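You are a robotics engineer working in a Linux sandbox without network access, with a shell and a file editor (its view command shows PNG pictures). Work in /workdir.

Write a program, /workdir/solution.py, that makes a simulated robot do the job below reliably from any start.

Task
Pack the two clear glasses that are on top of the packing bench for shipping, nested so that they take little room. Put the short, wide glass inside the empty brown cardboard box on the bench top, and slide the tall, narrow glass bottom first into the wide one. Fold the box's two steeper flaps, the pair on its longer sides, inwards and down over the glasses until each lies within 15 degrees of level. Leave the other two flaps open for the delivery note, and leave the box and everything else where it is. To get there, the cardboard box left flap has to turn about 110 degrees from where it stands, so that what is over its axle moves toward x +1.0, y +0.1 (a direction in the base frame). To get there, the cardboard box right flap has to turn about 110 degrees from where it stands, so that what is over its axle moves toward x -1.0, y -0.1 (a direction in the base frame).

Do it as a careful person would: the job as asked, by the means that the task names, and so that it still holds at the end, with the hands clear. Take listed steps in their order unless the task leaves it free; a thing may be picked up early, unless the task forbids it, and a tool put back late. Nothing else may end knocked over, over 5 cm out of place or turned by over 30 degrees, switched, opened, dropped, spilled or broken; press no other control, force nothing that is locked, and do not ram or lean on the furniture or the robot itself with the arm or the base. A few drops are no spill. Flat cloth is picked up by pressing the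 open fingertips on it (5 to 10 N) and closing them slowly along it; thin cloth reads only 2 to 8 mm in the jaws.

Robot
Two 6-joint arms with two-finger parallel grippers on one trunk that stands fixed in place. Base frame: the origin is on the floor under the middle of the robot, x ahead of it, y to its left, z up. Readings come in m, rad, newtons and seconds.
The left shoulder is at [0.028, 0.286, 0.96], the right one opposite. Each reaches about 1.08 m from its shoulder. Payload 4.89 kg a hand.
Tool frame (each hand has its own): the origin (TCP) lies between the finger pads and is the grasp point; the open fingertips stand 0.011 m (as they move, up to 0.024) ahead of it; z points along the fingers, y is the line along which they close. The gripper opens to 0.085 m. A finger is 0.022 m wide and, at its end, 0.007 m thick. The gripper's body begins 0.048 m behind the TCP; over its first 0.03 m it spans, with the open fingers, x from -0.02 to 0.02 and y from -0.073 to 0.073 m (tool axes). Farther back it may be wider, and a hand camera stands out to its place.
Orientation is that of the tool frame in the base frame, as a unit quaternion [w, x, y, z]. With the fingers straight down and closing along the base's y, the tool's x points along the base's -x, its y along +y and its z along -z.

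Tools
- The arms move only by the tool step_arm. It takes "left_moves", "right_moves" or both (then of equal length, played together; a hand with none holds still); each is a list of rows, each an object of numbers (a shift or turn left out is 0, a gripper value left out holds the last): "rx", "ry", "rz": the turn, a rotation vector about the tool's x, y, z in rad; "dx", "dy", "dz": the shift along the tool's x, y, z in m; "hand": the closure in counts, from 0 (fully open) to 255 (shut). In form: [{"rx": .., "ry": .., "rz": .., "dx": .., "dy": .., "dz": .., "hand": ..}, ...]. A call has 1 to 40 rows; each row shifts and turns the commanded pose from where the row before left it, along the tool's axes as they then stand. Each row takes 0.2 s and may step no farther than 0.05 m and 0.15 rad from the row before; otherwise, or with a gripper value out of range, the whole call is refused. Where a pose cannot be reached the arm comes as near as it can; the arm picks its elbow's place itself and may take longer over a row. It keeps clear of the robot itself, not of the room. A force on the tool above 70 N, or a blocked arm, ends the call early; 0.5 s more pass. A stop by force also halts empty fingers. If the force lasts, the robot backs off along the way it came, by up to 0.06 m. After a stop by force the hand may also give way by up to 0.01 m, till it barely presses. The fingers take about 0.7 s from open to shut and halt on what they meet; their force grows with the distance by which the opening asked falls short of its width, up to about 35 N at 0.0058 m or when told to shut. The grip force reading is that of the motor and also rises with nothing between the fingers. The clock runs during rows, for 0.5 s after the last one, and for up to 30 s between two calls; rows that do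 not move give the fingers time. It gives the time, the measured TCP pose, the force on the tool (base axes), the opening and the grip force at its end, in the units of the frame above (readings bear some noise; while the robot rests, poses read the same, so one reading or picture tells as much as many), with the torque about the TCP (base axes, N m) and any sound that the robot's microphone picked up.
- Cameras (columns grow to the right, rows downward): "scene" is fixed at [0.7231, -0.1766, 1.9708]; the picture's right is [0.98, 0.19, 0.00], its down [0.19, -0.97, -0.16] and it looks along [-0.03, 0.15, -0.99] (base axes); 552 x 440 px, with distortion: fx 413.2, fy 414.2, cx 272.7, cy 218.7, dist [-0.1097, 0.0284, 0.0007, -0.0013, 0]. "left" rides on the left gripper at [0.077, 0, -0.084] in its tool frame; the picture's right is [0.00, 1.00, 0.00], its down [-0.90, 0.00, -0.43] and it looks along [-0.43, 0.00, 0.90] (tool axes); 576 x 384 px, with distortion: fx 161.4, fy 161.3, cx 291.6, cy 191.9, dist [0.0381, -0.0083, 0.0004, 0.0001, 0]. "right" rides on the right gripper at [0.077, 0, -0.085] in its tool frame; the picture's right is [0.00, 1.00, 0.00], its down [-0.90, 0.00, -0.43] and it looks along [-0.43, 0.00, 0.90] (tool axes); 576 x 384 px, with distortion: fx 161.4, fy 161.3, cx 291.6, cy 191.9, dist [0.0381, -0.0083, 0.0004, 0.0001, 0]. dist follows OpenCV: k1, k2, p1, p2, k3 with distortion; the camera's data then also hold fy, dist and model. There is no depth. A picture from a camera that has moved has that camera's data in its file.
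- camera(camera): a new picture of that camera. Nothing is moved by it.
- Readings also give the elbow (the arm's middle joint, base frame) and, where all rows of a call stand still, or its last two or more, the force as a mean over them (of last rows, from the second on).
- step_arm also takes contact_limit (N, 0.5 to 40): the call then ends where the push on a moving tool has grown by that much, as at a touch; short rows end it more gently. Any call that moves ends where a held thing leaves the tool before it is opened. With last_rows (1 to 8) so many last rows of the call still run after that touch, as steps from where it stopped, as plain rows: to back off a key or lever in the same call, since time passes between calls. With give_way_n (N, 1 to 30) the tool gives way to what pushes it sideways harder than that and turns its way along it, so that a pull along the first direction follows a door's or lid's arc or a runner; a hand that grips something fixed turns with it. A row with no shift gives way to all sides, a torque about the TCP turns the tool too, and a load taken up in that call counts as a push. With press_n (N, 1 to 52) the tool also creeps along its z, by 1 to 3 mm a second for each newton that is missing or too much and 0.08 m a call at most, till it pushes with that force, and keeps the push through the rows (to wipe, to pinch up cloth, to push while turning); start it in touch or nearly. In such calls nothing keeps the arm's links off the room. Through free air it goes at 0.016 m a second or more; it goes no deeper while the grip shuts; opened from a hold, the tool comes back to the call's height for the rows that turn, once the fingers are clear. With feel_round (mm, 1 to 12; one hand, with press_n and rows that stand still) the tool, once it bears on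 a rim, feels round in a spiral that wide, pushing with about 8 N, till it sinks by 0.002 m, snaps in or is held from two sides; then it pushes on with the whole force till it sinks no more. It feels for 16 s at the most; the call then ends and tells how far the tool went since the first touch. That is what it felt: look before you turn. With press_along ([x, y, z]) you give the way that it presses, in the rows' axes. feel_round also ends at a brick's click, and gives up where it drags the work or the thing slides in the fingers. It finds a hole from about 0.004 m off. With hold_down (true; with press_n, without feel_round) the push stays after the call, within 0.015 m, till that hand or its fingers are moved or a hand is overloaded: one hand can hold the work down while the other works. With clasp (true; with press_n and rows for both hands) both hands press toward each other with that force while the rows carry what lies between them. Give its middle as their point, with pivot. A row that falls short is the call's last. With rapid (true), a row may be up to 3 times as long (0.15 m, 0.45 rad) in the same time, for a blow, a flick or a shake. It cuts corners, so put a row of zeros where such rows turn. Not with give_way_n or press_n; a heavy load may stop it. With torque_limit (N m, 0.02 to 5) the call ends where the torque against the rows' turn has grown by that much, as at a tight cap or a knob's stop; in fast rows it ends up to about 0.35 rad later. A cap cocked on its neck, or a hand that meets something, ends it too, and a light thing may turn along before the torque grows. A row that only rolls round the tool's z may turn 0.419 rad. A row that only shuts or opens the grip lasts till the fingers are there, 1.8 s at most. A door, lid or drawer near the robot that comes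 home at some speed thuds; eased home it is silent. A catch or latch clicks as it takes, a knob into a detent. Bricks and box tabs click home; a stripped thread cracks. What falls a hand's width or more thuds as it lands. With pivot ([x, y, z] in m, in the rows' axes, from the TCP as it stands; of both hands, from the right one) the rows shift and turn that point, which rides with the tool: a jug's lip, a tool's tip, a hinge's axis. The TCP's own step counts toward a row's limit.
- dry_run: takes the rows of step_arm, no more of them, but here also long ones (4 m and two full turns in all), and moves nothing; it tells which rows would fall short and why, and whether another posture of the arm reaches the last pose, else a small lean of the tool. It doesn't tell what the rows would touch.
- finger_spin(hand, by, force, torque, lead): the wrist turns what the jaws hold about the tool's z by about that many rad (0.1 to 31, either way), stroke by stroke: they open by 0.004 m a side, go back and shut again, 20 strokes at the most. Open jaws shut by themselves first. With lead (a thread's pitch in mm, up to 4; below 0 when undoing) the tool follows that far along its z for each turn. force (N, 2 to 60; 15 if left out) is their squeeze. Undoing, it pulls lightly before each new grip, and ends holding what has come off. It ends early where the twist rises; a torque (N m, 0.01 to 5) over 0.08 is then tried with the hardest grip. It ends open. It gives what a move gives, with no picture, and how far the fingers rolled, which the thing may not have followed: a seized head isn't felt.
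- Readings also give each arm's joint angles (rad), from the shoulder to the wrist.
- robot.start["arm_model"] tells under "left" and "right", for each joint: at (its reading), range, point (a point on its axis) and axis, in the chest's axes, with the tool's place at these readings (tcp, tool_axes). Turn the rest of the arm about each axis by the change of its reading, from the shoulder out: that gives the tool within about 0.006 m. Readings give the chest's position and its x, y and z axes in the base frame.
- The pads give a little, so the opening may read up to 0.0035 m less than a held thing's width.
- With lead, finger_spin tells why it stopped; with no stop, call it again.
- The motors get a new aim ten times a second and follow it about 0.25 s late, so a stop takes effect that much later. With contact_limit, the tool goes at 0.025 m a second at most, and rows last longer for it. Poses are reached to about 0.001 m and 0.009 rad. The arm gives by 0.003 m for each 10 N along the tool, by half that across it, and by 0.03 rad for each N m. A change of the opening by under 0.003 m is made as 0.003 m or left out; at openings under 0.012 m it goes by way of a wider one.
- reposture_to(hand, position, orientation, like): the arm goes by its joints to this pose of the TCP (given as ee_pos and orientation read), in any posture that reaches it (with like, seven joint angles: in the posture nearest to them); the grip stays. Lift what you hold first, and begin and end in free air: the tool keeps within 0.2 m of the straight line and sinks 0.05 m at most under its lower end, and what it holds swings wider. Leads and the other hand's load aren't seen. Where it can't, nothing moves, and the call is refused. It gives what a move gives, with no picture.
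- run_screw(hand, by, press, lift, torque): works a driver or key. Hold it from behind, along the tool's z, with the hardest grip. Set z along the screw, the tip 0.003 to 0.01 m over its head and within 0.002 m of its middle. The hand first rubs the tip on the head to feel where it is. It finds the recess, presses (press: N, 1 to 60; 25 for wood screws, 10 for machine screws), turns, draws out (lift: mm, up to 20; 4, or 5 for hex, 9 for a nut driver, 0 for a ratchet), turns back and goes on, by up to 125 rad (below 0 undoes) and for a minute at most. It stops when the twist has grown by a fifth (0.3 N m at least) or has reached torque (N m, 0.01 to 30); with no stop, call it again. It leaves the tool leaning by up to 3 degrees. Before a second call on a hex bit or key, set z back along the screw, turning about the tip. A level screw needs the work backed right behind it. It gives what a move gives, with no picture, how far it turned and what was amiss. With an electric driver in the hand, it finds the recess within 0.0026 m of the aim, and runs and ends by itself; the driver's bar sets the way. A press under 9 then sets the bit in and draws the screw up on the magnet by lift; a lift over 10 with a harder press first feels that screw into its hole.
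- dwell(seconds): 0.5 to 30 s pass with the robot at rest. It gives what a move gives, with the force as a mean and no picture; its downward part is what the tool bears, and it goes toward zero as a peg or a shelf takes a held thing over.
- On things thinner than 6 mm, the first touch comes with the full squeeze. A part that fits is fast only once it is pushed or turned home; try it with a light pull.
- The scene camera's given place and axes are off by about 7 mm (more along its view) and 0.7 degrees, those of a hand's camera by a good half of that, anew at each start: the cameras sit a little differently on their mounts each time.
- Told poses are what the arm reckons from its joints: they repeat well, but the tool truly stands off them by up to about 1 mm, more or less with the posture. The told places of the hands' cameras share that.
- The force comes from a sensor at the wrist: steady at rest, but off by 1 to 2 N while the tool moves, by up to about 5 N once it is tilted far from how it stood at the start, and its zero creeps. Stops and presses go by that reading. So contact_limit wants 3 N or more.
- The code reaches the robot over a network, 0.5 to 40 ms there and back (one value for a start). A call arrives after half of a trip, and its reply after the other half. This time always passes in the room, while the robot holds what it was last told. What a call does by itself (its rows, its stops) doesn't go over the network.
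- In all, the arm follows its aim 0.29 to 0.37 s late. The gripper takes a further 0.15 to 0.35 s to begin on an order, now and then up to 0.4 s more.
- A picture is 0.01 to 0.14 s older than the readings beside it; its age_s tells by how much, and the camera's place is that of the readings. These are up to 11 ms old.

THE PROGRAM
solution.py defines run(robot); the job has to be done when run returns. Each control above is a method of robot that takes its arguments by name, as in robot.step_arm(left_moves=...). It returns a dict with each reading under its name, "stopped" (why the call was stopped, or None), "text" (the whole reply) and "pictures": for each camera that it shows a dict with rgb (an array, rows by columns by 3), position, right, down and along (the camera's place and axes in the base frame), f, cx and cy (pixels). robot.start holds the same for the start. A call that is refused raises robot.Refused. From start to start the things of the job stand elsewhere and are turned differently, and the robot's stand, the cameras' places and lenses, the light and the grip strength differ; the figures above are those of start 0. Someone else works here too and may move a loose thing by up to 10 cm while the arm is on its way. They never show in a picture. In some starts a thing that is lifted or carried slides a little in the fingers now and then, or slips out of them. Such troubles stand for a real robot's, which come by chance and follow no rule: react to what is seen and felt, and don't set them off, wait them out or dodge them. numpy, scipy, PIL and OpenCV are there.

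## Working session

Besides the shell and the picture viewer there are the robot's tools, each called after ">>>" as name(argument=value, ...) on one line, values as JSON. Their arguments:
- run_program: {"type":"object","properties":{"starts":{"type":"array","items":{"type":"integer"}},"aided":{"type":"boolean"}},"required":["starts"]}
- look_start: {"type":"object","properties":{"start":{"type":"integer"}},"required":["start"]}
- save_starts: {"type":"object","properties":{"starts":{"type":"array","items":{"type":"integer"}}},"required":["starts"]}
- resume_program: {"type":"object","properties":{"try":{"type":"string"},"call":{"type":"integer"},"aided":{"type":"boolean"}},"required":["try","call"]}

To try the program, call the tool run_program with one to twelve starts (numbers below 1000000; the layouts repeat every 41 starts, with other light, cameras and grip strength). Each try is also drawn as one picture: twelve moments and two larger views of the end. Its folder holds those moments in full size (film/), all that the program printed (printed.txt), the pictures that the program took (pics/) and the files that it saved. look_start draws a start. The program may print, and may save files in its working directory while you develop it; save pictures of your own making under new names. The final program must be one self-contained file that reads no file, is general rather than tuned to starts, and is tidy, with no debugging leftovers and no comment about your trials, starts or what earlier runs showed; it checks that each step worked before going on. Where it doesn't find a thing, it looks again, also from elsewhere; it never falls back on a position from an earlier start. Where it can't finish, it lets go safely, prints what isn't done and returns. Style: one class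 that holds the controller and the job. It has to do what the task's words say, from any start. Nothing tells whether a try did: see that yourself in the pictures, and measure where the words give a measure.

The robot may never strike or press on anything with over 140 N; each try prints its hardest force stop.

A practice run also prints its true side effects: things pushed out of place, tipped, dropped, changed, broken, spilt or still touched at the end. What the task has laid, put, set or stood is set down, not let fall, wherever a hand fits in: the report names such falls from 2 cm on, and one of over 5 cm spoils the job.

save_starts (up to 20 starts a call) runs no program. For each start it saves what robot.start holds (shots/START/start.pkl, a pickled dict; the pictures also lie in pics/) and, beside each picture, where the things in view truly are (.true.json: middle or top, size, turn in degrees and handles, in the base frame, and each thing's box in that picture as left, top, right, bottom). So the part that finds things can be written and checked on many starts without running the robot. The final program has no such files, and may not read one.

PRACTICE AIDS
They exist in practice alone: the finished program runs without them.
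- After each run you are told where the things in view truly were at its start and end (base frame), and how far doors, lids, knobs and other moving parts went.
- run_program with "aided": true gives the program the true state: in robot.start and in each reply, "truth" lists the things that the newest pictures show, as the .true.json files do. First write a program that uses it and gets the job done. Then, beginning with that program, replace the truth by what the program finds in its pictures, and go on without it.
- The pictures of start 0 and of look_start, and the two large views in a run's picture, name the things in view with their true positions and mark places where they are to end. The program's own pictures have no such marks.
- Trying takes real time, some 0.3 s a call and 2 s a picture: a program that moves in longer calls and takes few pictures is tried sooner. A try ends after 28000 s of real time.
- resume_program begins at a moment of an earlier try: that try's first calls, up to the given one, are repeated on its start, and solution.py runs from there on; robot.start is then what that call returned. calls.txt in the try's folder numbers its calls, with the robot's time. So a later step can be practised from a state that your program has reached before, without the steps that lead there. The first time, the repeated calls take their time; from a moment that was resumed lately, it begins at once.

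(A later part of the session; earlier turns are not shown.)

```bash
cd /workdir; cat solution.py | sed -n 1,450p
```

```text
"""Pack two glasses, nested, into the cardboard box and fold its two steep flaps."""

from collections import namedtuple
from contextlib import suppress
from itertools import chain

import cv2
import numpy as np
from scipy import ndimage
from scipy.spatial.transform import Rotation

UP = np.array([0.0, 0.0, 1.0])
HANDS = ("right", "left")

# The right arm (the left one is its mirror image); lengths in m, joints in rad.
ARM_BASE = np.array([0.06, -0.42, 0.96])
UPPER_ARM, FOREARM, WRIST_OFFSET, WRIST_LINK, TOOL_LENGTH = 0.425, 0.392, 0.134, 0.1, 0.242
MIRROR = {"right": np.array([1.0, 1.0, 1.0]), "left": np.array([1.0, -1.0, 1.0])}
JOINT_LOW = np.array([-1.3, -1.0, 0.0, 0.0, 0.3, -3.05])
JOINT_HIGH = np.array([1.3, 1.9, 2.6, 4.2, 2.84, 3.05])
PARKED = np.array([-0.85, -0.35, 1.6, 1.25, 1.57, 0.0])
OPEN, SHUT, OPEN_GAP = 0, 255, 0.085
TOUCH = 4  # the force in N that counts as a touch
# Balls fill the hand and the arm: how many are in the shut pads and fingers, and the arm's radii.
PAD_BALLS, FINGER_BALLS = 14, 26
FOREARM_RADIUS = 0.056
ARM_RADII = np.r_[np.full(6, FOREARM_RADIUS), 0.043, 0.048, np.full(5, 0.041)]

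# A hand's camera in tool axes, as designed, and a picture with its camera's pose and lens.
CAMERA_PLACE = np.array([0.077, 0.0, -0.085])
CAMERA_AXES = Rotation.from_rotvec([-0.3488, -0.3493, 1.5425]).as_matrix()
View = namedtuple("View", "camera position axes lens shade edges lines")
# The least scores of an outline: where the thing is expected, and where it may be anywhere.
BOX_SEEN = 0.45
GLASS_SEEN, GLASS_FOUND, GLASS_PLAIN = 0.4, 0.5, 0.62
LYING_SEEN, LYING_FOUND = 0.2, 0.26
# Where to look from: the hand, its x and y from the box, and its camera's heading.
VANTAGES = (("right", -0.13, -0.2, 0.9), ("right", -0.1, -0.45, 0.3), ("right", -0.08, 0, -0.1),
            ("left", -0.08, 0, 0.2), ("left", -0.13, 0.2, -0.9), ("left", -0.1, 0.4, -0.3))
VANTAGE_HEIGHT, VANTAGE_TILT = 1.2, 0.65

# The room.
BENCH_TOP, CLUTTER_TOP, WALL_X = 0.82, 0.93, 1.2
BENCH_MIDDLE, BENCH_SPAN = np.array([0.85, 0.0, BENCH_TOP]), (0.28, 0.58)
SHELF_CORNER = (0.97, 1.40)  # x and z of its lower front edge
BENCH_TOOLS_CORNER = (0.93, 0.42, 1.07)  # they stand beyond this x and y, up to this z

# The box: u runs across the hinges of the steep flaps, v along them.
HALF_U, HALF_V, BOX_TOP, BOX_FLOOR = 0.102, 0.122, 0.993, 0.826
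FLAP_LENGTH, FLAP_HALF_WIDTH = 0.122, 0.116
STEEP, SHALLOW, FOLDED, FOLDED_ENOUGH = np.radians([25.0, 60.0, -87.0, -77.0])
SIDES = (-1, 1)

# The heel is the radius and height of the ring that shows round a glass's thick bottom.
Glass = namedtuple("Glass", "name radius rim height heel pad_depth")
WIDE = Glass("short wide glass", 0.0395, 0.0384, 0.092, (0.034, 0.007), 0.015)
TALL = Glass("tall narrow glass", 0.0320, 0.0299, 0.118, (0.031, 0.014), 0.013)
GLASSES = (WIDE, TALL)
NESTED_RISE, NESTED_OFFSET = 0.012, 0.014

# How a glass sits in the hand: the fingers' tilt when it is upright, and its foot in tool axes.
Grip = namedtuple("Grip", "glass tilt foot")
TILTS = np.radians([-55, -40, -25, *range(-10, 56, 5)])
NESTING_TILTS = np.radians(np.arange(0, 36, 5))
LOW_CAMERA = np.radians(-15)  # tilted beyond this, the hand fits under a flap but sees poorly
# Grips for a lying glass, as tilt and share of its height. Only the first can stand it up.
LYING_GRIPS = ((-0.96, 0.8), (1.57, 0.5), (-1.57, 0.5), (2.18, 0.2))
HEADINGS = np.radians(np.arange(-180, 180, 7.5))
HOVER = 0.048
AMPLE, ROOMY, TIGHT = 0.024, 0.016, 0.003


def unit(vectors):
    return vectors / np.linalg.norm(vectors, axis=-1, keepdims=True)


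def dot(a, b):
    return (a * b).sum(-1)


def vec(*parts):
    return np.stack(np.broadcast_arrays(*parts), -1)


def turned(rotations, vectors):
    return np.einsum("...ij,...j->...i", rotations, vectors)


def beyond(*excesses):
    """Distance to a block, from how far a point lies outside it along each axis."""
    return np.sqrt(sum(np.maximum(excess, 0) ** 2 for excess in excesses))


def grid(*axes):
    return np.stack(np.meshgrid(*axes, indexing="ij"), -1).reshape(-1, len(axes))


class GlassPacker:
    """Controller and job: sees the bench, plans both arms round the box, and packs it."""

    def __init__(self, robot):
        self.robot = robot
        self.state = robot.start
        self.random = np.random.default_rng(0)
        self.aim = {hand: self.measured_pose(hand) for hand in HANDS}
        self.mount = {hand: CAMERA_PLACE for hand in HANDS}
        self.pad_edges = {hand: [] for hand in HANDS}
        self.scene_shift = np.zeros(3)
        self.box = None
        self.flaps = {side: STEEP for side in SIDES}
        self.first_scene = self.spots = None
        self.feet = {}
        self.measured, self.boxed = set(), set()
        self.held = self.held_pose = None

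    # ---------------------------------------------------------------- kinematics

    @staticmethod
    def tool_axes(heading, tilt):
        """Fingers down, closing level, tilted towards the heading, where the camera sits."""
        x = vec(np.cos(tilt) * np.cos(heading), np.cos(tilt) * np.sin(heading), np.sin(tilt))
        z = vec(np.sin(tilt) * np.cos(heading), np.sin(tilt) * np.sin(heading), -np.cos(tilt))
        return np.stack([x, np.cross(z, x), z], -1)

    @staticmethod
    def inverse(hand, position, axes):
        """Joint angles for tool poses, and the reach that is left over."""
        mirror = MIRROR[hand]
        x, z = axes[..., 0] * mirror, axes[..., 2] * mirror
        wrist = position * mirror - TOOL_LENGTH * z - ARM_BASE
        offset = np.minimum(WRIST_OFFSET / np.hypot(wrist[..., 0], wrist[..., 1]), 1)
        pan = np.arctan2(wrist[..., 1], wrist[..., 0]) - np.arcsin(offset)
        ahead, aside = vec(np.cos(pan), np.sin(pan), 0), vec(-np.sin(pan), np.cos(pan), 0)
        link = unit(np.cross(z, aside))
        end = wrist - WRIST_LINK * link
        out, up = dot(end, ahead), end[..., 2]
        span = np.hypot(out, up)
        bend = (span ** 2 - UPPER_ARM ** 2 - FOREARM ** 2) / (2 * UPPER_ARM * FOREARM)
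        elbow = np.arccos(np.clip(bend, -1, 1))
        lift = np.arctan2(out, up) - np.arctan2(FOREARM * np.sin(elbow),
                                                UPPER_ARM + FOREARM * np.cos(elbow))
        pitch = lift + elbow + np.arctan2(link[..., 2], dot(link, ahead))
        swing = np.arccos(np.clip(dot(z, aside), -1, 1))
        roll = np.arctan2(dot(x, np.cross(link, z)), -dot(x, link))
        return vec(pan, lift, elbow, pitch, swing, roll), UPPER_ARM + FOREARM - span

    @staticmethod
    def forward(hand, joints):
        """Tool position and axes, and points along the forearm and the wrist."""
        pan = joints[..., 0]
        lift, elbow, pitch, swing, roll = (joints[..., k, None] for k in range(1, 6))
        ahead, aside = vec(np.cos(pan), np.sin(pan), 0), vec(-np.sin(pan), np.cos(pan), 0)
        knee = ARM_BASE + 0.007 * aside + UPPER_ARM * (np.sin(lift) * ahead + np.cos(lift) * UP)
        end = knee + FOREARM * (np.sin(lift + elbow) * ahead + np.cos(lift + elbow) * UP)
        corner = end + (WRIST_OFFSET - 0.007) * aside
        link = np.cos(lift + elbow - pitch) * ahead - np.sin(lift + elbow - pitch) * UP
        z = np.cos(swing) * aside + np.sin(swing) * np.cross(aside, link)
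        x = np.sin(roll) * np.cross(link, z) - np.cos(roll) * link
        position = corner + WRIST_LINK * link + TOOL_LENGTH * z
        points = ([knee + (end - knee) * share for share in (0.4, 0.55, 0.7, 0.8, 0.9, 1)]
                  + [end + aside * step for step in (-0.018, 0.05, 0.085)]
                  + [corner + link * step for step in (-0.018, 0.015, 0.045, 0.075)])
        mirror = MIRROR[hand]
        x, z = x * mirror, z * mirror
        axes = np.stack([x, np.cross(z, x), z], -1)
        return position * mirror, axes, np.stack(points, -2) * mirror

    @staticmethod
    def fingertip(gap):
        """How far the fingertips stand ahead of the TCP at this opening."""
        return np.sqrt(0.057 ** 2 - (gap / 2 - 0.0057) ** 2) - 0.0325

    @staticmethod
    def upright(tilt):
        """The way up, in the axes of a tool that is tilted this far."""
        return np.array([np.sin(tilt), 0, -np.cos(tilt)])

    def grip_at(self, glass, tilt, share=None):
        """The grip with the pads' middle just under the rim, or at a share of the height."""
        pad = np.array([0, 0, self.fingertip(2 * glass.radius) - 0.017])
        height = glass.height - glass.pad_depth if share is None else share * glass.height
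        return Grip(glass, tilt, pad - height * self.upright(tilt))

    def grip_pose(self, grip, foot, heading):
        """The tool pose at which a gripped glass stands upright on this point."""
        axes = self.tool_axes(heading, grip.tilt)
        return foot - turned(axes, grip.foot), axes

    def lying_grip_pose(self, grip, lying):
        """The tool pose for a grip on a lying glass, given as its x, y and its mouth's heading."""
        x, y, heading = np.moveaxis(lying, -1, 0)
        axes = self.tool_axes(heading + np.pi * (grip.tilt < 0),
                              grip.tilt - np.copysign(np.pi / 2, grip.tilt))
        middle = grip.foot + grip.glass.height / 2 * self.upright(grip.tilt)
        return vec(x, y, BENCH_TOP + grip.glass.radius) - turned(axes, middle), axes

    # ---------------------------------------------------------------- clearance

    def tool_balls(self, gap, grip=None):
        """Balls (x, y, z, radius in tool axes) that fill the hand and its load, pads first."""
        y, tip, shut = gap / 2, self.fingertip(gap), 1 - gap / OPEN_GAP
        if gap == 0:
            balls = [(x, 0, tip - back, 0.0078) for x in (-0.004, 0.004)
                     for back in np.linspace(0.007, 0.034, PAD_BALLS // 2)]
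        else:
            balls = [(x, side * (y + 0.004), tip - back, 0.007) for side in SIDES
                     for x in (-0.005, 0.005) for back in (0.006, 0.019)]
        for side in SIDES:
            balls += [(0, side * (y + 0.007), tip - 0.036, 0.012),
                      (0, side * (y + 0.015), tip - 0.05, 0.017),
                      (0, side * (y / 2 + 0.041 - 0.002 * shut), -0.062 + 0.018 * shut, 0.013),
                      (0, side * (0.058 - 0.006 * shut), -0.084 + 0.021 * shut, 0.014),
                      (0, side * (y / 2 + 0.01), tip / 2 - 0.06, 0.021),
                      (0, side * 0.026, -0.085, 0.024)]
        balls += [(0, 0, -0.09, 0.033), (0.08, -0.008, -0.096, 0.025), (0.08, 0.008, -0.096, 0.025),
                  (0.052, 0, -0.115, 0.018)]
        balls += [(0, 0, z, 0.04) for z in (-0.12, -0.15, -0.18, -0.21, -0.24, -0.262)]
        if grip is not None:
            radius, height = grip.glass.radius, grip.glass.height
            up, across = self.upright(grip.tilt), self.upright(grip.tilt + np.pi / 2)
            balls += [(*(grip.foot + up * rise), radius)
                      for rise in np.linspace(radius, height - radius / 2, 4)]
            for angle in np.arange(10) * np.pi / 5:
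                out = (radius - 0.009) * (np.cos(angle) * across + [0, np.sin(angle), 0])
                balls.append((*(grip.foot + out + 0.008 * up), 0.009))
        return np.array(balls)

    def arm_balls(self, hand, joints, balls):
        """Centres and radii of the balls of hand, wrist and forearm at these joint angles."""
        position, axes, points = self.forward(hand, joints)
        tool = position[..., None, :] + balls[:, :3] @ np.swapaxes(axes, -1, -2)
        radii = np.r_[balls[:, 3], ARM_RADII]
        return np.concatenate([tool, points], -2).astype(np.float32), radii.astype(np.float32)

    @staticmethod
    def box_axes(box):
        yaw = box[..., 2]
        return vec(np.cos(yaw), np.sin(yaw), 0), vec(-np.sin(yaw), np.cos(yaw), 0)

    def box_coordinates(self, points):
        x, y = points[..., 0] - float(self.box[0]), points[..., 1] - float(self.box[1])
        cos, sin = float(np.cos(self.box[2])), float(np.sin(self.box[2]))
        return x * cos + y * sin, y * cos - x * sin, points[..., 2] - BOX_TOP

    @staticmethod
    def board_distance(out, along, rise, angle, length, half_width):
        """Distance to a board that leans outward by an angle from a hinge at the origin."""
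        sin, cos = np.sin(angle, dtype=np.float32), np.cos(angle, dtype=np.float32)
        return beyond(np.abs(out * sin + rise * cos - length / 2) - length / 2,
                      np.abs(along) - half_width, np.abs(out * cos - rise * sin) - 0.002)

    def flap_distance(self, points, side, angle):
        u, v, rise = self.box_coordinates(points)
        return self.board_distance(side * u - HALF_U, v, rise, angle, FLAP_LENGTH, HALF_V)

    def room_distance(self, points, ignore=()):
        """Distance from points to the box, the standing glasses and the room."""
        x, y, z = points[..., 0], points[..., 1], points[..., 2]
        tools_x, tools_y, tools_z = BENCH_TOOLS_CORNER
        distances = [WALL_X - x, beyond(SHELF_CORNER[0] - x, SHELF_CORNER[1] - z),
                     beyond(tools_x - x, tools_y - y, z - tools_z)]
        if self.box is None:
            distances.append(beyond(BENCH_MIDDLE[0] - BENCH_SPAN[0] - x, z - BOX_TOP - FLAP_LENGTH))
        else:
            u, v, rise = self.box_coordinates(points)
            out_u, out_v, wall = np.abs(u) - HALF_U, np.abs(v) - HALF_V, BOX_TOP - BENCH_TOP
            distances += [self.board_distance(out_u, v, rise, np.pi, wall, HALF_V),
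                          self.board_distance(out_v, u, rise, np.pi, wall, HALF_U),
                          self.board_distance(out_v, u, rise - 0.004, SHALLOW, FLAP_LENGTH, HALF_U)]
            distances += [self.flap_distance(points, side, angle)
                          for side, angle in self.flaps.items() if side not in ignore]
        for glass, foot in self.feet.items():
            if glass not in ignore:
                foot_x, foot_y, foot_z = map(float, foot)
                distances.append(beyond(np.hypot(x - foot_x, y - foot_y) - glass.radius,
                                        z - foot_z - glass.height))
        return np.minimum.reduce(distances)

    @staticmethod
    def joint_margin(joints, spare=np.inf):
        """Room to the joints' limits and to the end of the reach, scaled to weigh as metres."""
        room = np.minimum(joints - JOINT_LOW, JOINT_HIGH - joints).min(-1)
        return np.minimum(0.25 * (room - 0.03), 3 * (spare - 0.002))

    def clearance(self, hand, joints, balls, ignore=()):
        """The least room round hand and arm. If need be, the forearm may brush a flap's edge."""
        centres, radii = self.arm_balls(hand, joints, balls)
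        room = self.room_distance(centres, ignore) - radii
        forearm = np.isclose(radii, FOREARM_RADIUS)
        return np.where(forearm, np.maximum(room, TIGHT + room / 4), room).min(-1)

    # ---------------------------------------------------------------- planning

    def search(self, cost, seeds, spread, rounds=12, count=200, keep=10, shrink=0.75):
        """Minimise a vectorised cost by varying the best candidates ever more finely."""
        pool, costs = seeds, cost(seeds)
        for step in range(rounds):
            best = np.argsort(costs)[:keep]
            pool, costs = pool[best], costs[best]
            noise = self.random.standard_normal((count, pool.shape[1]))
            noise *= self.random.uniform(0.2, 1, (count, 1)) * spread * shrink ** step
            trials = pool[self.random.integers(len(pool), size=count)] + noise
            pool, costs = np.vstack([pool, trials]), np.r_[costs, cost(trials)]
        return pool[costs.argmin()], costs.min()

    def stroke_margin(self, hand, grip, positions, axes, rise=HOVER):
        """The least room that hand, arm and glass have on their way straight down to each pose."""
        ignore = GLASSES if rise > HOVER else (grip.glass,)
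        balls = self.tool_balls(OPEN_GAP, grip)
        margin = np.full(positions.shape[:-1], np.inf)
        for height in np.linspace(rise, 0, 3):
            joints, spare = self.inverse(hand, positions + height * UP, axes)
            margin = np.minimum(margin, self.joint_margin(joints, spare))
            live = margin > -TIGHT
            clear = self.clearance(hand, joints[live], balls, ignore)
            margin[live] = np.minimum(margin[live], clear)
        return self.capped(margin)

    def stances(self, hand, grips, feet, rise=HOVER):
        """For each foot point and grip: the best margin of a vertical stroke, and its heading."""
        margins = np.empty((len(feet), len(grips), len(HEADINGS)))
        for index, grip in enumerate(grips):
            positions, axes = self.grip_pose(grip, feet[:, None], HEADINGS)
            awkwardness = 0.004 * abs(grip.tilt - 0.25)
            margins[:, index] = self.stroke_margin(hand, grip, positions, axes, rise) - awkwardness
        return margins.max(-1), HEADINGS[margins.argmax(-1)]

    @staticmethod
    def capped(margin):
        return np.minimum(margin, AMPLE + 0.1 * (margin - AMPLE))

    def route(self, hand, goal, gap):
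        """Dense joint angles from the present aim to a goal and their clearances, or None."""
        start = self.inverse(hand, *self.aim[hand])[0]
        balls = self.tool_balls(gap, self.held)
        ends, radii = self.arm_balls(hand, np.array([start, goal]), balls)
        end_low = (ends[..., 2] - radii).min(-1)
        end_places, end_axes, _ = self.forward(hand, np.array([start, goal]))

        def spread_out(vias, steps):
            vias = vias.reshape(len(vias), -1, 6)
            knots = np.concatenate([np.tile(start, (len(vias), 1, 1)), vias,
                                    np.tile(goal, (len(vias), 1, 1))], 1)
            at = np.linspace(0, knots.shape[1] - 1, steps * (knots.shape[1] - 1) + 1)
            weights = np.maximum(1 - np.abs(at[:, None] - np.arange(knots.shape[1])), 0)
            return weights @ knots

        def assess(paths):
            position, axes, _ = self.forward(hand, paths)
            centres, radii = self.arm_balls(hand, paths, balls)
            clear = (self.room_distance(centres) - radii).min(-1)
            away = np.linalg.norm(position[..., None, :2] - end_places[:, :2], axis=-1)
            floor = np.minimum(CLUTTER_TOP, (end_low - 0.035 + away).min(-1))
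            clear = np.minimum(clear, (centres[..., 2] - radii).min(-1) - floor)
            return np.minimum(clear, self.joint_margin(paths) + 0.01), position, axes

        def cost(vias):
            paths = spread_out(vias, 10)
            clear, position, axes = assess(paths)
            strides = np.linalg.norm(np.diff(position, axis=1), axis=-1)
            worry = (np.maximum(0.045 - clear, 0) / 0.03) ** 4
            worry += 20 * np.maximum(0.2 - paths[..., 2], 0) / 0.2
            if self.held is not None:
                worry += 20 * np.maximum(0.93 - axes[..., 2, :] @ end_axes[1, 2], 0)
            length = np.linalg.norm(np.diff(paths, axis=1), axis=-1).sum(-1)
            return (((strides + 0.004) * (worry[:, 1:] + worry[:, :-1])).sum(-1)
                    + 3 * (strides ** 2).sum(-1) + 0.03 * length)

        spread = np.tile([0.1, 0.12, 0.2, 0.2, 0.15, 0.3], 3)
        for attempt in range(3):
            count = 300 * (attempt + 1)
            shares = np.sort(self.random.uniform(-0.4, 1.4, (count, 3, 1)).clip(0, 1), 1)
            raised = self.random.uniform(0, 0.55, (count, 3, 1)) * [0, -1, 0, -0.6, 0, 0]
            drawn_in = self.random.uniform(0, 0.5, (count, 3, 1)) * [0, -0.5, 1, 0.5, 0, 0]
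            seeds = (start + shares * (goal - start) + raised + drawn_in).reshape(count, -1)
            seeds[0] = np.linspace(start, goal, 5)[1:-1].ravel()
            vias, _ = self.search(cost, seeds, spread, rounds=16 + 6 * attempt, count=110,
                                  keep=6, shrink=0.91)
            path = spread_out(vias[None], 60)[0]
            clear = assess(path[None])[0][0]
            wanted = min(clear[0] - 0.004, clear[-1] - 0.004, ROOMY if attempt == 0 else 2 * TIGHT)
            if clear.min() >= wanted:
                return path, clear
        return None

    def box_spots(self):
        """Foot points on the floor of the box, and how far each is from its middle."""
        u, v = grid(np.linspace(-0.048, 0.048, 13), np.linspace(-0.066, 0.066, 17)).T
        across, along = self.box_axes(self.box)
        feet = [*self.box[:2], BOX_FLOOR] + u[:, None] * across + v[:, None] * along
        return feet, np.hypot(u, v)

    def targets(self, hand, grips):
        """Where the gripped glass can be put in the box: feet, margins and headings."""
        if grips[0].glass is TALL:
            feet = self.feet[WIDE][None] + NESTED_RISE * UP
            return (feet, *self.stances(hand, grips, feet, self.nesting_rise()))
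        feet, off_centre = self.box_spots()
        margins, headings = self.stances(hand, grips, feet)
        live = margins.max(-1) > max(0, margins.max() - 0.015)
        nesting = np.zeros(len(feet))
        nesting[live] = self.stances(hand, [self.grip_at(TALL, tilt) for tilt in NESTING_TILTS],
                                     feet[live] + NESTED_RISE * UP, self.nesting_rise())[0].max(-1)
        margins = np.minimum(margins, nesting[:, None] + 0.003) - 0.03 * off_centre[:, None]
        return feet, margins, headings

    @staticmethod
    def nesting_rise():
        return WIDE.height - NESTED_RISE + 0.018

    def plan_transfer(self, glass):
        """Hand, grip and heading to take a glass with, and a spot to set it down on the way.

        The spot is None where one grip serves both to take the glass and to pack it.
        """
        grips = [self.grip_at(glass, tilt) for tilt in TILTS]
        picks, headings = np.swapaxes([self.stances(hand, grips, self.feet[glass][None])
                                       for hand in HANDS], 0, 1)[:, :, 0]
        picks = np.minimum(picks, np.where(TILTS < LOW_CAMERA, TIGHT, np.inf))
        puts = np.array([self.targets(hand, grips)[1].max(0) for hand in HANDS])
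        values, relayed = np.minimum(picks, puts), None
        if values.max() < min(ROOMY, puts.max()) - 0.004:
            spots = self.free_spots(glass)
            stances = np.array([self.stances(hand, grips, spots)[0] for hand in HANDS])
            onward = np.minimum(stances, puts[:, None]).max((0, 2))
            way = np.linalg.norm(spots - self.feet[glass], axis=1)
            via = np.minimum(stances, onward[:, None]) - 0.005 * way[:, None]
            better = np.minimum(picks + 0.008, via.max(1)) + 0.1 * np.minimum(picks, AMPLE)
            if better.max() > values.max() + 0.006:
                values, relayed = better, spots[via.argmax(1)]
        best = np.unravel_index(values.argmax(), values.shape)
        if min(values[best], picks[best]) < -TIGHT:
            raise RuntimeError(f"no hand has room to move the {glass.name}")
        spot = None if relayed is None else relayed[best]
        return HANDS[best[0]], grips[best[1]], headings[best], spot

    def free_spots(self, glass):
        """The spots on the bench that are clear of the box and of the other glass."""
        room = self.room_distance(self.spots + 0.05 * UP, (glass,))
        return self.spots[room > min(0.06, room.max() - 0.01)]

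    def fold_poses(self, side, shapes, angles):
        """Tool poses that keep the shut fingers on a flap's outer face as it passes the angles.

        A shape holds three knots: the fingertip's place along and from the hinge, the
        fingers' lean towards x and y, and the camera's heading.
        """
        at = 2 * (angles[0] - angles) / (angles[0] - angles[-1])
        weights = np.maximum(1 - np.abs(at[:, None] - np.arange(3)), 0)
        blended = weights @ shapes.reshape(-1, 3, 5)
```

```bash
cd /workdir; cat solution.py | sed -n 450,900p
```

```text
        blended = weights @ shapes.reshape(-1, 3, 5)
        along, reach, lean_x, lean_y, heading = np.moveaxis(blended, -1, 0)
        lean = Rotation.from_rotvec(vec(lean_y, -lean_x, 0).reshape(-1, 3)).as_matrix()
        axes = lean.reshape(*along.shape, 3, 3) @ self.tool_axes(heading, 0.0)
        across, hinge = self.box_axes(self.box)
        sin, cos = np.sin(angles)[:, None], np.cos(angles)[:, None]
        radial, normal = side * sin * across + cos * UP, side * cos * across - sin * UP
        tip = np.array([0, 0, self.fingertip(0) - 0.007])
        pads = self.tool_balls(0)[:PAD_BALLS]
        offsets = (pads[:, :3] - tip) @ np.swapaxes(axes, -1, -2)
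        off_edge = beyond(reach[..., None] + dot(offsets, radial[:, None]) - FLAP_LENGTH,
                          np.abs(along[..., None] + offsets @ hinge) - FLAP_HALF_WIDTH)
        bulge = np.sqrt(np.maximum(pads[:, 3] ** 2 - off_edge ** 2, 0))
        stand_off = bulge - dot(offsets, normal[:, None])
        stand_off = np.where(off_edge < pads[:, 3], stand_off, 0).max(-1) + 0.002
        contact = ([*self.box[:2], BOX_TOP] + side * HALF_U * across + along[..., None] * hinge
                   + reach[..., None] * radial + stand_off[..., None] * normal)
        inset = np.minimum.reduce([FLAP_LENGTH - reach, reach - 0.05,
                                   FLAP_HALF_WIDTH - np.abs(along)])
        return contact - turned(axes, tip), axes, inset, dot(axes[..., 2], normal)

    def plan_fold(self, hand, side):
        """The best stroke of this hand for folding a flap: its margin, positions and axes."""
        first = self.flaps[side] + np.radians(8)
        angles = np.linspace(first, FOLDED, 13)
        balls = self.tool_balls(0)
        folded = [-side] if self.flaps[-side] < FOLDED_ENOUGH else []
        allowance = np.where(np.arange(len(balls) + len(ARM_RADII)) < FINGER_BALLS, 0.014, 0.004)

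        def margins(shapes):
            position, axes, inset, hooking = self.fold_poses(side, shapes, angles)
            joints, spare = self.inverse(hand, position, axes)
            centres, radii = self.arm_balls(hand, joints, balls)
            own = self.flap_distance(centres, side, angles[:, None])
            for other in folded:
                own = np.minimum(own, self.flap_distance(centres, other, FOLDED))
            own += allowance - radii
            rest = self.room_distance(centres, (side, *folded)) - radii
            jump = np.abs(np.diff(joints, axis=1, prepend=joints[:, :1])).max(-1)
            return np.minimum.reduce([rest.min(-1), own[..., PAD_BALLS:].min(-1), inset,
                                      0.06 * (0.9 - hooking), 0.1 * (0.6 - jump),
                                      self.joint_margin(joints, spare)])

        def cost(shapes):
            margin = self.capped(margins(shapes))
            turning = np.abs(np.diff(shapes.reshape(-1, 3, 5)[..., 2:], axis=1)).sum((1, 2))
            leaning = np.abs(shapes.reshape(-1, 3, 5)[..., 2:4]).mean((1, 2))
            return -margin.min(-1) - 0.3 * margin.mean(-1) + 0.0005 * turning + 0.001 * leaning

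        knots = self.random.uniform([-0.11, 0.08, -0.3, -0.9, -np.pi],
                                    [0.11, 0.11, 1.0, 0.9, np.pi], (1500, 5))
        seeds = np.tile(knots, 3) * np.r_[np.ones(5), 0.8, 1, 0.8, 0.8, 1, 0.6, 0.9, 0.7, 0.6, 1]
        shape, _ = self.search(cost, seeds, np.tile([0.02, 0.008, 0.15, 0.15, 0.3], 3),
                               rounds=30, count=150, keep=12, shrink=0.93)
        position, axes, _, _ = self.fold_poses(side, shape[None], np.linspace(first, FOLDED, 39))
        return margins(shape[None]).min(), position[0], axes[0]

    # ---------------------------------------------------------------- motion

    def measured_pose(self, hand):
        w, x, y, z = self.state[hand + "_orientation"]
        return np.array(self.state[hand + "_ee_pos"]), Rotation.from_quat([x, y, z, w]).as_matrix()

    def gap(self, hand):
        gap = self.state[hand + "_finger_gap"]
        return 0 if gap < 0.005 else min(gap, OPEN_GAP)

    def send(self, hand, poses, **options):
        """Step through the poses, one row each; False if the robot stopped on the way."""
        for first in range(0, len(poses), 40):
            position, axes = self.aim[hand]
            rows = []
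            for next_position, next_axes in poses[first:first + 40]:
                step = (*(next_position - position) @ axes,
                        *Rotation.from_matrix(axes.T @ next_axes).as_rotvec())
                rows.append(dict(zip(("dx", "dy", "dz", "rx", "ry", "rz"), map(float, step))))
                position, axes = next_position, next_axes
            self.state = self.robot.step_arm(**{hand + "_moves": rows}, **options)
            read_position, read_axes = self.measured_pose(hand)
            shift = read_position - position
            turn = Rotation.from_matrix(axes.T @ read_axes).as_rotvec()
            astray = np.linalg.norm(shift) > 0.005 or np.linalg.norm(turn) > 0.03
            # Readings are noisy, so the aim only leans towards them unless the arm fell behind.
            position = position + shift * (1 if astray or self.state["stopped"] else 0.3)
            turn *= 1 if np.linalg.norm(turn) > 0.012 else 0.2
            self.aim[hand] = position, axes @ Rotation.from_rotvec(turn).as_matrix()
            if astray or self.state["stopped"]:
                return False
        return True

    def slide(self, hand, goal, step=0.01, **options):
        """Move the tool along a straight line without turning it, and come to rest."""
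        position, axes = self.aim[hand]
        points = np.linspace(position, goal, int(np.linalg.norm(goal - position) / step) + 2)
        return self.send(hand, [(point, axes) for point in (*points[1:], goal)], **options)

    def rise(self, hand, height):
        """Lift the tool straight up, as far as the arm reaches and has room."""
        position, axes = self.aim[hand]
        goals = position + np.linspace(0, height, 12)[:, None] * UP
        joints, spare = self.inverse(hand, goals, axes)
        clear = self.clearance(hand, joints, self.tool_balls(self.gap(hand), self.held), GLASSES)
        free = np.cumprod((spare > 0.002) & (clear > min(clear[0] - 0.004, 0)))
        return self.slide(hand, goals[max(free.sum() - 1, 0)])

    def follow(self, hand, path, clear):
        """Follow dense joint angles, the more slowly the nearer things are, and come to rest."""
        positions, axes, _ = self.forward(hand, path)
        pace = np.clip(0.6 * clear[1:], 0.01, 0.03 if self.held else 0.04)
        turns = Rotation.from_matrix(np.swapaxes(axes[:-1], 1, 2) @ axes[1:]).magnitude()
        rows = np.r_[0, np.cumsum(np.maximum.reduce(
            [np.linalg.norm(np.diff(positions, axis=0), axis=1) / pace, turns / 0.11,
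             np.abs(np.diff(path, axis=0)).max(1) / 0.12]) + 1e-9)]
        marks = np.r_[np.linspace(0, rows[-1], int(rows[-1]) + 2)[1:], rows[-1]]
        joints = vec(*(np.interp(marks, rows, angles) for angles in path.T))
        return self.send(hand, list(zip(*self.forward(hand, joints)[:2])))

    def travel(self, hand, goal, look_before=None):
        """Go to joint angles round all obstacles; False if that didn't come off.

        With look_before, pause that far from the goal and go on only if nothing has moved.
        """
        found = self.route(hand, goal, self.gap(hand))
        if found is None:
            return False
        path, clear = found
        if look_before is not None:
            positions = self.forward(hand, path)[0]
            far = np.flatnonzero(np.linalg.norm(positions - positions[-1], axis=1) > look_before)
            pause = far[-1] if len(far) else 0
            if pause > 0 and not self.follow(hand, path[:pause + 1], clear[:pause + 1]):
                return False
            if self.glance(hand):
                return False
            path, clear = path[pause:], clear[pause:]
        return self.follow(hand, path, clear)

    def set_fingers(self, hand, closure):
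        self.state = self.robot.step_arm(**{hand + "_moves": [{"hand": closure}]})

    def is_parked(self, hand):
        return np.abs(self.inverse(hand, *self.aim[hand])[0] - PARKED)[:5].max() < 0.05

    def park(self, hand):
        """Swing an arm out to its side, clear of the other arm and of the scene camera's view."""
        for _ in range(4):
            if self.is_parked(hand):
                return
            roll = self.inverse(hand, *self.aim[hand])[0][5]
            self.travel(hand, np.r_[PARKED[:5], np.clip(roll, -2.6, 2.6)])
        raise RuntimeError(f"the {hand} arm finds no way back to its side")

    def make_way(self, hand):
        self.park(HANDS[hand == HANDS[0]])

    # ---------------------------------------------------------------- pictures

    @staticmethod
    def contours(shade):
        """A picture's edges and its thin dark lines, as vectors at twice their normal's angle."""
        def slope(image, sigma, x, y):
            return ndimage.gaussian_filter(image, (sigma, sigma, 0), (y, x, 0), mode="nearest")

        x, y = slope(shade, 1.0, 1, 0), slope(shade, 1.0, 0, 1)
        tensor = cv2.GaussianBlur(vec(x * x - y * y, 2 * x * y, x * x + y * y).mean(2), (0, 0), 0.7)
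        contrast = np.sqrt(tensor[..., 2:]) + 1e-6
        edges = tensor[..., :2] / (contrast * (contrast + 0.02))

        grey = shade.mean(-1, keepdims=True)
        x, y, xx, yy, xy = (slope(grey, 1.2, *order)
                            for order in ((1, 0), (0, 1), (2, 0), (0, 2), (1, 1)))
        spread = np.hypot(xx - yy, 2 * xy) + 1e-9
        depth = np.maximum(xx + yy + spread - np.hypot(x, y), 0) / 2
        return edges, np.dstack([xx - yy, 2 * xy]) * depth / ((depth + 0.012) * spread)

    def view(self, camera, picture):
        """A picture made ready for fitting outlines to it, from the camera's corrected place."""
        shade = np.log(picture["rgb"].astype(np.float32) + 12)
        lens = tuple(map(float, (picture["f"], picture["fy"], picture["cx"], picture["cy"],
                                 *picture["dist"][:4])))
        view = View(camera, CAMERA_PLACE, CAMERA_AXES, lens, shade, *self.contours(shade))
        if camera == "scene":
            return view._replace(position=picture["position"] + self.scene_shift,
                                 axes=vec(picture["right"], picture["down"], picture["along"]))
        if self.gap(camera) > OPEN_GAP - 0.001:
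            self.calibrate(view)
        position, axes = self.measured_pose(camera)
        return view._replace(position=position + axes @ self.mount[camera], axes=axes @ CAMERA_AXES)

    def look(self, camera):
        return self.view(camera, self.robot.camera(camera=camera)["pictures"][camera])

    @staticmethod
    def project(view, points):
        local = (points - view.position).astype(np.float32) @ view.axes.astype(np.float32)
        depth = np.maximum(local[..., 2], 1e-3)
        x, y = local[..., 0] / depth, local[..., 1] / depth
        fx, fy, cx, cy, k1, k2, p1, p2 = view.lens
        square = np.minimum(x * x + y * y, 5)
        gain = 1 + square * (k1 + k2 * square) + 2 * (p1 * y + p2 * x).clip(-0.01, 0.01)
        return fx * (x * gain + p2 * square) + cx, fy * (y * gain + p1 * square) + cy

    def match(self, view, field, curves):
        """How well a contour in the picture runs along each segment of the curves (-1 to 1)."""
        x, y = self.project(view, curves)
        dx, dy = np.diff(x), np.diff(y)
        middles = vec(x[..., 1:] - dx / 2, y[..., 1:] - dy / 2).reshape(len(curves), -1, 2)
        found = cv2.remap(field, middles, None, cv2.INTER_LINEAR).reshape(*dx.shape, 2)
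        return ((found[..., 0] * (dy * dy - dx * dx) - 2 * found[..., 1] * dx * dy)
                / (dx * dx + dy * dy + 1e-6))

    def fit(self, score, field, blur, candidates, spread):
        """The best candidate and its score: sifted on the blurred field, refined on the sharp."""
        soft = cv2.GaussianBlur(field, (0, 0), blur)
        scores = np.concatenate([score(soft, candidates[first:first + 4000])
                                 for first in range(0, len(candidates), 4000)])
        best, cost = self.search(lambda trials: -score(field, trials),
                                 candidates[np.argsort(-scores)[:30]], spread, count=120)
        return best, -cost

    def calibrate(self, view):
        """Find where a hand's camera sits on its mount from the outlines of the open pads."""
        x, y, back, tip = 0.0108, 0.0427, -0.027, 0.0086
        side = np.array([(x, y + 0.006, back), (x, y, back), (x, y, tip), (-x, y, tip),
                         (-x, y, back)])
        front = np.array([(x, y, tip), (x, y + 0.006, tip), (x, y + 0.006, back)])
        edges = np.concatenate([np.linspace(line[:-1], line[1:], 9, axis=1)
                                for line in (side, front)])
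        edges = np.concatenate([edges, edges * [1, -1, 1]])

        def score(field, shifts):
            return self.match(view, field, edges - shifts[:, None, None]).mean((1, 2))

        self.pad_edges[view.camera].append(view.edges)
        shift, _ = self.fit(score, np.mean(self.pad_edges[view.camera], 0), 1.5,
                            grid(*[np.linspace(-0.014, 0.014, 21)] * 3), 0.001)
        self.mount[view.camera] = CAMERA_PLACE + shift

    def visible(self, view, points, boards):
        """Which points are in the picture, behind none of the boards, the arms and their load."""
        x, y = self.project(view, points)
        height, width = view.shade.shape[:2]
        shown = (x > 1) & (x < width - 2) & (y > 1) & (y < height - 2)
        rays = points - view.position
        lengths = np.linalg.norm(rays, axis=-1)
        for corner, corner_a, corner_b in boards[:, [0, 1, 3]]:
            a, b = corner_a - corner, corner_b - corner
            share = (corner - view.position) @ np.cross(a, b) / (rays @ np.cross(a, b) + 1e-12)
            hit = view.position + share[..., None] * rays - corner
            within = (np.abs(vec(hit @ a / (a @ a), hit @ b / (b @ b)) - 0.5) < 0.5).all(-1)
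            shown &= ~(within & (share > 0) & ((1 - share) * lengths > 0.008))
        for hand in HANDS:
            joints = self.inverse(hand, *self.aim[hand])[0]
            balls = self.tool_balls(self.gap(hand), self.held)
            centres, radii = self.arm_balls(hand, joints, balls)
            centres = centres - view.position
            along = unit(rays) @ centres.T
            shown &= ~((along > 0.04) & (along < lengths[..., None])
                       & (dot(centres, centres) - along ** 2 < radii ** 2)).any(-1)
        return shown

    # ---------------------------------------------------------------- seeing the box

    @staticmethod
    def board(out, hinge, half_width, angle, length):
        """Corners, in the box's axes, of a board that leans outward by an angle from a hinge."""
        along = half_width * np.cross(UP, out)
        tip = hinge + length * (np.sin(angle) * out + np.cos(angle) * UP)
        return np.array([hinge - along, tip - along, tip + along, hinge + along])

    def flap_board(self, side, angle):
        out = vec(side, 0, 0)
        return self.board(out, HALF_U * out + BOX_TOP * UP, FLAP_HALF_WIDTH, angle, FLAP_LENGTH)

    def boards(self):
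        """The steep flaps, the shallow flaps and the four walls."""
        shallow = [self.board(out, HALF_V * out + (BOX_TOP + 0.004) * UP, HALF_U - 0.0015, SHALLOW,
                              FLAP_LENGTH) for out in vec(0, SIDES, 0)]
        walls = [self.board(out, reach * out + BOX_TOP * UP, width, np.pi, BOX_TOP - BENCH_TOP)
                 for outs, reach, width in ((vec(SIDES, 0, 0), HALF_U, HALF_V),
                                            (vec(0, SIDES, 0), HALF_V, HALF_U)) for out in outs]
        steep = [self.flap_board(side, self.flaps[side]) for side in SIDES]
        return np.array(steep + shallow + walls)

    @staticmethod
    def outlines(boards, steps):
        """Points along each board's edges; the hinge comes last."""
        return np.linspace(boards, np.roll(boards, -1, -2), steps + 1, axis=-2)

    @staticmethod
    def middles(curves):
        return (curves[..., 1:, :] + curves[..., :-1, :]) / 2

    def placed(self, boxes, points):
        """Points given in the box's axes, in the base frame for each pose of the box."""
        across, along = self.box_axes(boxes)
        axes = np.stack(np.broadcast_arrays(across, along, UP), -2)
        moved = points.reshape(-1, 3) @ axes + (boxes * [1, 1, 0])[..., None, :]
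        return moved.reshape(*boxes.shape[:-1], *points.shape)

    def find_box(self, view, middle, span):
        """The pose of the box, within a span of the middle, that fits its flaps' outlines best."""
        edges = self.outlines(self.boards()[:4], 4)
        steps = (np.arange(-reach, reach, 0.0125) for reach in span)
        poses = middle + grid(*steps, np.radians(np.arange(-90, 90, 5)))

        def score(field, boxes):
            return self.match(view, field, self.placed(boxes, edges)).mean((1, 2, 3))

        blur = 0.0042 * view.lens[0] / max(view.position[2] - BOX_TOP, 0.1)
        return self.fit(score, view.edges, blur, poses, np.array([0.008, 0.008, 0.05]))[0]

    def fit_box(self, view, guess):
        """A pose of the box refined by all its edges in view, or None if they don't bear it out."""
        boards = self.boards()
        edges = self.outlines(boards, 8)
        edges = np.concatenate([*edges[:4], *edges[4:6, :3], edges[6:, 1]])
        points = self.placed(guess, self.middles(edges))
        shown = self.visible(view, points, self.placed(guess, boards))
        if shown.sum() < 80:
            return None

        def score(field, boxes):
            return self.match(view, field, self.placed(boxes, edges))[:, shown].mean(-1)

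        near = grid(*[np.linspace(-0.028, 0.028, 15)] * 2, np.linspace(-0.06, 0.06, 5))
        box, value = self.fit(score, view.edges, 1.5, guess + near, np.array([0.003, 0.003, 0.02]))
        return box if value > BOX_SEEN else None

    def flap_angle(self, side, views):
        """The angle at which a steep flap shows its outline and, within it, plain cardboard."""
        angles = np.radians(np.arange(-93, 66, 1.0))
        boards = self.placed(self.box, np.array([self.flap_board(side, angle) for angle in angles]))
        edges = self.outlines(boards, 10)[:, :3]
        shares = grid(np.linspace(0.1, 0.9, 13), np.linspace(0.1, 0.9, 7))
        face = boards[:, :1] + shares @ (boards[:, [1, 3]] - boards[:, :1])
        others = np.delete(self.placed(self.box, self.boards()), SIDES.index(side), 0)
        outline, outline_count, marks, face_count = 0, 10, 0, 1
        for view in views:
            shown = self.visible(view, self.middles(edges), others)
            bare = self.visible(view, face, others)
            soft = cv2.GaussianBlur(view.edges, (0, 0), 1.2)
            outline += (self.match(view, soft, edges) * shown).sum((1, 2))
            images = view.shade.mean(-1), np.linalg.norm(view.edges, axis=-1)
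            shade, contrast = (cv2.remap(image, *self.project(view, face), cv2.INTER_LINEAR)
                               for image in images)
            usual = (shade * bare).sum(1) / np.maximum(bare.sum(1), 1)
            marks += ((np.abs(shade - usual[:, None]) + contrast) * bare).sum(1)
            outline_count += shown.sum((1, 2))
            face_count += bare.sum(1)
        return angles[(outline / outline_count - marks / face_count).argmax()]

    # ---------------------------------------------------------------- seeing the glasses

    @staticmethod
    def ring(radius, height, steps=48):
        angles = np.linspace(0, 2 * np.pi, steps + 1)
        return vec(radius * np.cos(angles), radius * np.sin(angles), height)

    def in_box(self, points):
        u, v, _ = self.box_coordinates(points)
        return (np.abs(u) < HALF_U) & (np.abs(v) < HALF_V)

    def standing(self, glass, places):
        """The glass's foot points at these places: on the bench, in the box, or nested."""
        feet = vec(places[..., 0], places[..., 1], BENCH_TOP)
        feet[..., 2] = np.where(self.in_box(feet), BOX_FLOOR, BENCH_TOP)
        if glass is TALL and WIDE in self.feet:
            nested = np.linalg.norm((feet - self.feet[WIDE])[..., :2], axis=-1) < WIDE.radius
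            feet[..., 2] += NESTED_RISE * (nested & self.in_box(feet))
        return feet

    def find_glass(self, view, glass, middle, span):
        """The foot point, within a span of the middle, whose rim fits best, and its score.

        A rim is mostly a dark line against the bench, and mostly an edge in the dim box.
        """
        rim = self.ring(glass.rim, glass.height)
        pixel = np.linalg.norm(middle + glass.height * UP - view.position) / view.lens[0]
        steps = (np.arange(-reach, reach, min(1.6 * pixel, 0.004)) for reach in span)
        feet = self.standing(glass, middle[:2] + grid(*steps))
        if glass not in self.boxed:
            feet = feet[~self.in_box(feet)]
        for other, foot in self.feet.items():
            if other is not glass:
                apart = np.linalg.norm((feet - foot)[:, :2], axis=-1)
                feet = feet[(apart > 0.05) | (apart < NESTED_OFFSET) & self.in_box(foot)]
        if len(feet) == 0:
            return middle, 0

        def score(field, trials):
            rims, share = trials[:, None] + rim, np.where(self.in_box(trials), 0.7, 0.3)
            return (share * self.match(view, field[..., :2], rims).mean(-1)
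                    + (1 - share) * self.match(view, field[..., 2:], rims).mean(-1))

        foot, value = self.fit(score, np.dstack([view.edges, view.lines]), 0.7, feet,
                               np.array([pixel, pixel, 0]))
        return foot, value

    def find_lying(self, view, glass, middle, span):
        """The x, y and mouth's heading at which a glass on its side fits best, and its score."""
        heel_radius, heel_height = glass.heel
        half = glass.height / 2
        ends = np.array([self.ring(0.83 * glass.radius, -half, 16), self.ring(glass.rim, half, 16)])
        sides = vec(np.outer(SIDES, np.linspace(heel_radius, glass.rim, 7)), 0,
                    np.linspace(heel_height - half, half, 7))

        def score(field, poses):
            centres = vec(poses[:, 0], poses[:, 1], BENCH_TOP + glass.radius)
            along = vec(np.cos(poses[:, 2]), np.sin(poses[:, 2]), 0)
            across = unit(np.cross(along, centres - view.position))
            axes = np.stack([across, np.cross(along, across), along], 1)[:, None]
            flanks = self.match(view, field, centres[:, None, None] + sides @ axes).mean(-1)
            rings = self.match(view, field, centres[:, None, None] + ends @ axes).mean(-1)
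            return 0.3 * flanks.min(-1) + 0.2 * flanks.mean(-1) + 0.5 * rings.mean(-1)

        field, spread = 0.4 * view.edges + 0.6 * view.lines, np.array([0.002, 0.002, 0.05])
        steps = (np.arange(-reach, reach, 0.005) for reach in span)
        poses = grid(*steps, np.radians(np.arange(0, 180, 9)))
        pose, _ = self.fit(score, field, 1.0, middle * [1, 1, 0] + poses, spread)
        either_way = grid(*[np.linspace(-0.008, 0.008, 9)] * 2, [0, np.pi])
        pose, value = self.fit(score, field, 0.5, pose + either_way, spread)
        return pose, value

    def fit_held(self, view):
        """The held glass in its hand's view: x and z of its rim's middle, and its tilt.

        The last such pose stands unless another fits clearly better.
        """
        view = view._replace(position=self.mount[view.camera], axes=CAMERA_AXES)
        glass, tilt, foot = self.held
        rings = np.array([self.ring(glass.rim, 0), self.ring(*glass.heel) - glass.height * UP])

        def score(field, poses):
            x, z, lean = poses.T[..., None, None]
            across, aside, up = np.moveaxis(rings, -1, 0)
            points = vec(x + across * np.cos(lean) + up * np.sin(lean), aside,
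                         z + across * np.sin(lean) - up * np.cos(lean))
            return (self.match(view, field[..., :2], points).mean(-1) @ [0.4, 0.2]
                    + 0.4 * self.match(view, field[..., 2:], points[:, 0]).mean(-1)
                    - 1.5 * (poses[:, 2] - tilt) ** 2)

        x, _, z = foot + glass.height * self.upright(tilt)
        near = grid(np.arange(-0.012, 0.0121, 0.0015), np.arange(-0.009, 0.027, 0.0015),
                    np.radians(np.arange(-12, 13, 3)))
        field = np.dstack([view.edges, view.lines])
        spread = np.array([0.001, 0.001, 0.03])
        pose, value = self.fit(score, field, 0.7, [x, z, tilt] + near, spread)
        if self.held_pose is None:
            return pose
        clearly_better = value > max(GLASS_SEEN, score(field, self.held_pose[None])[0] + 0.14)
```

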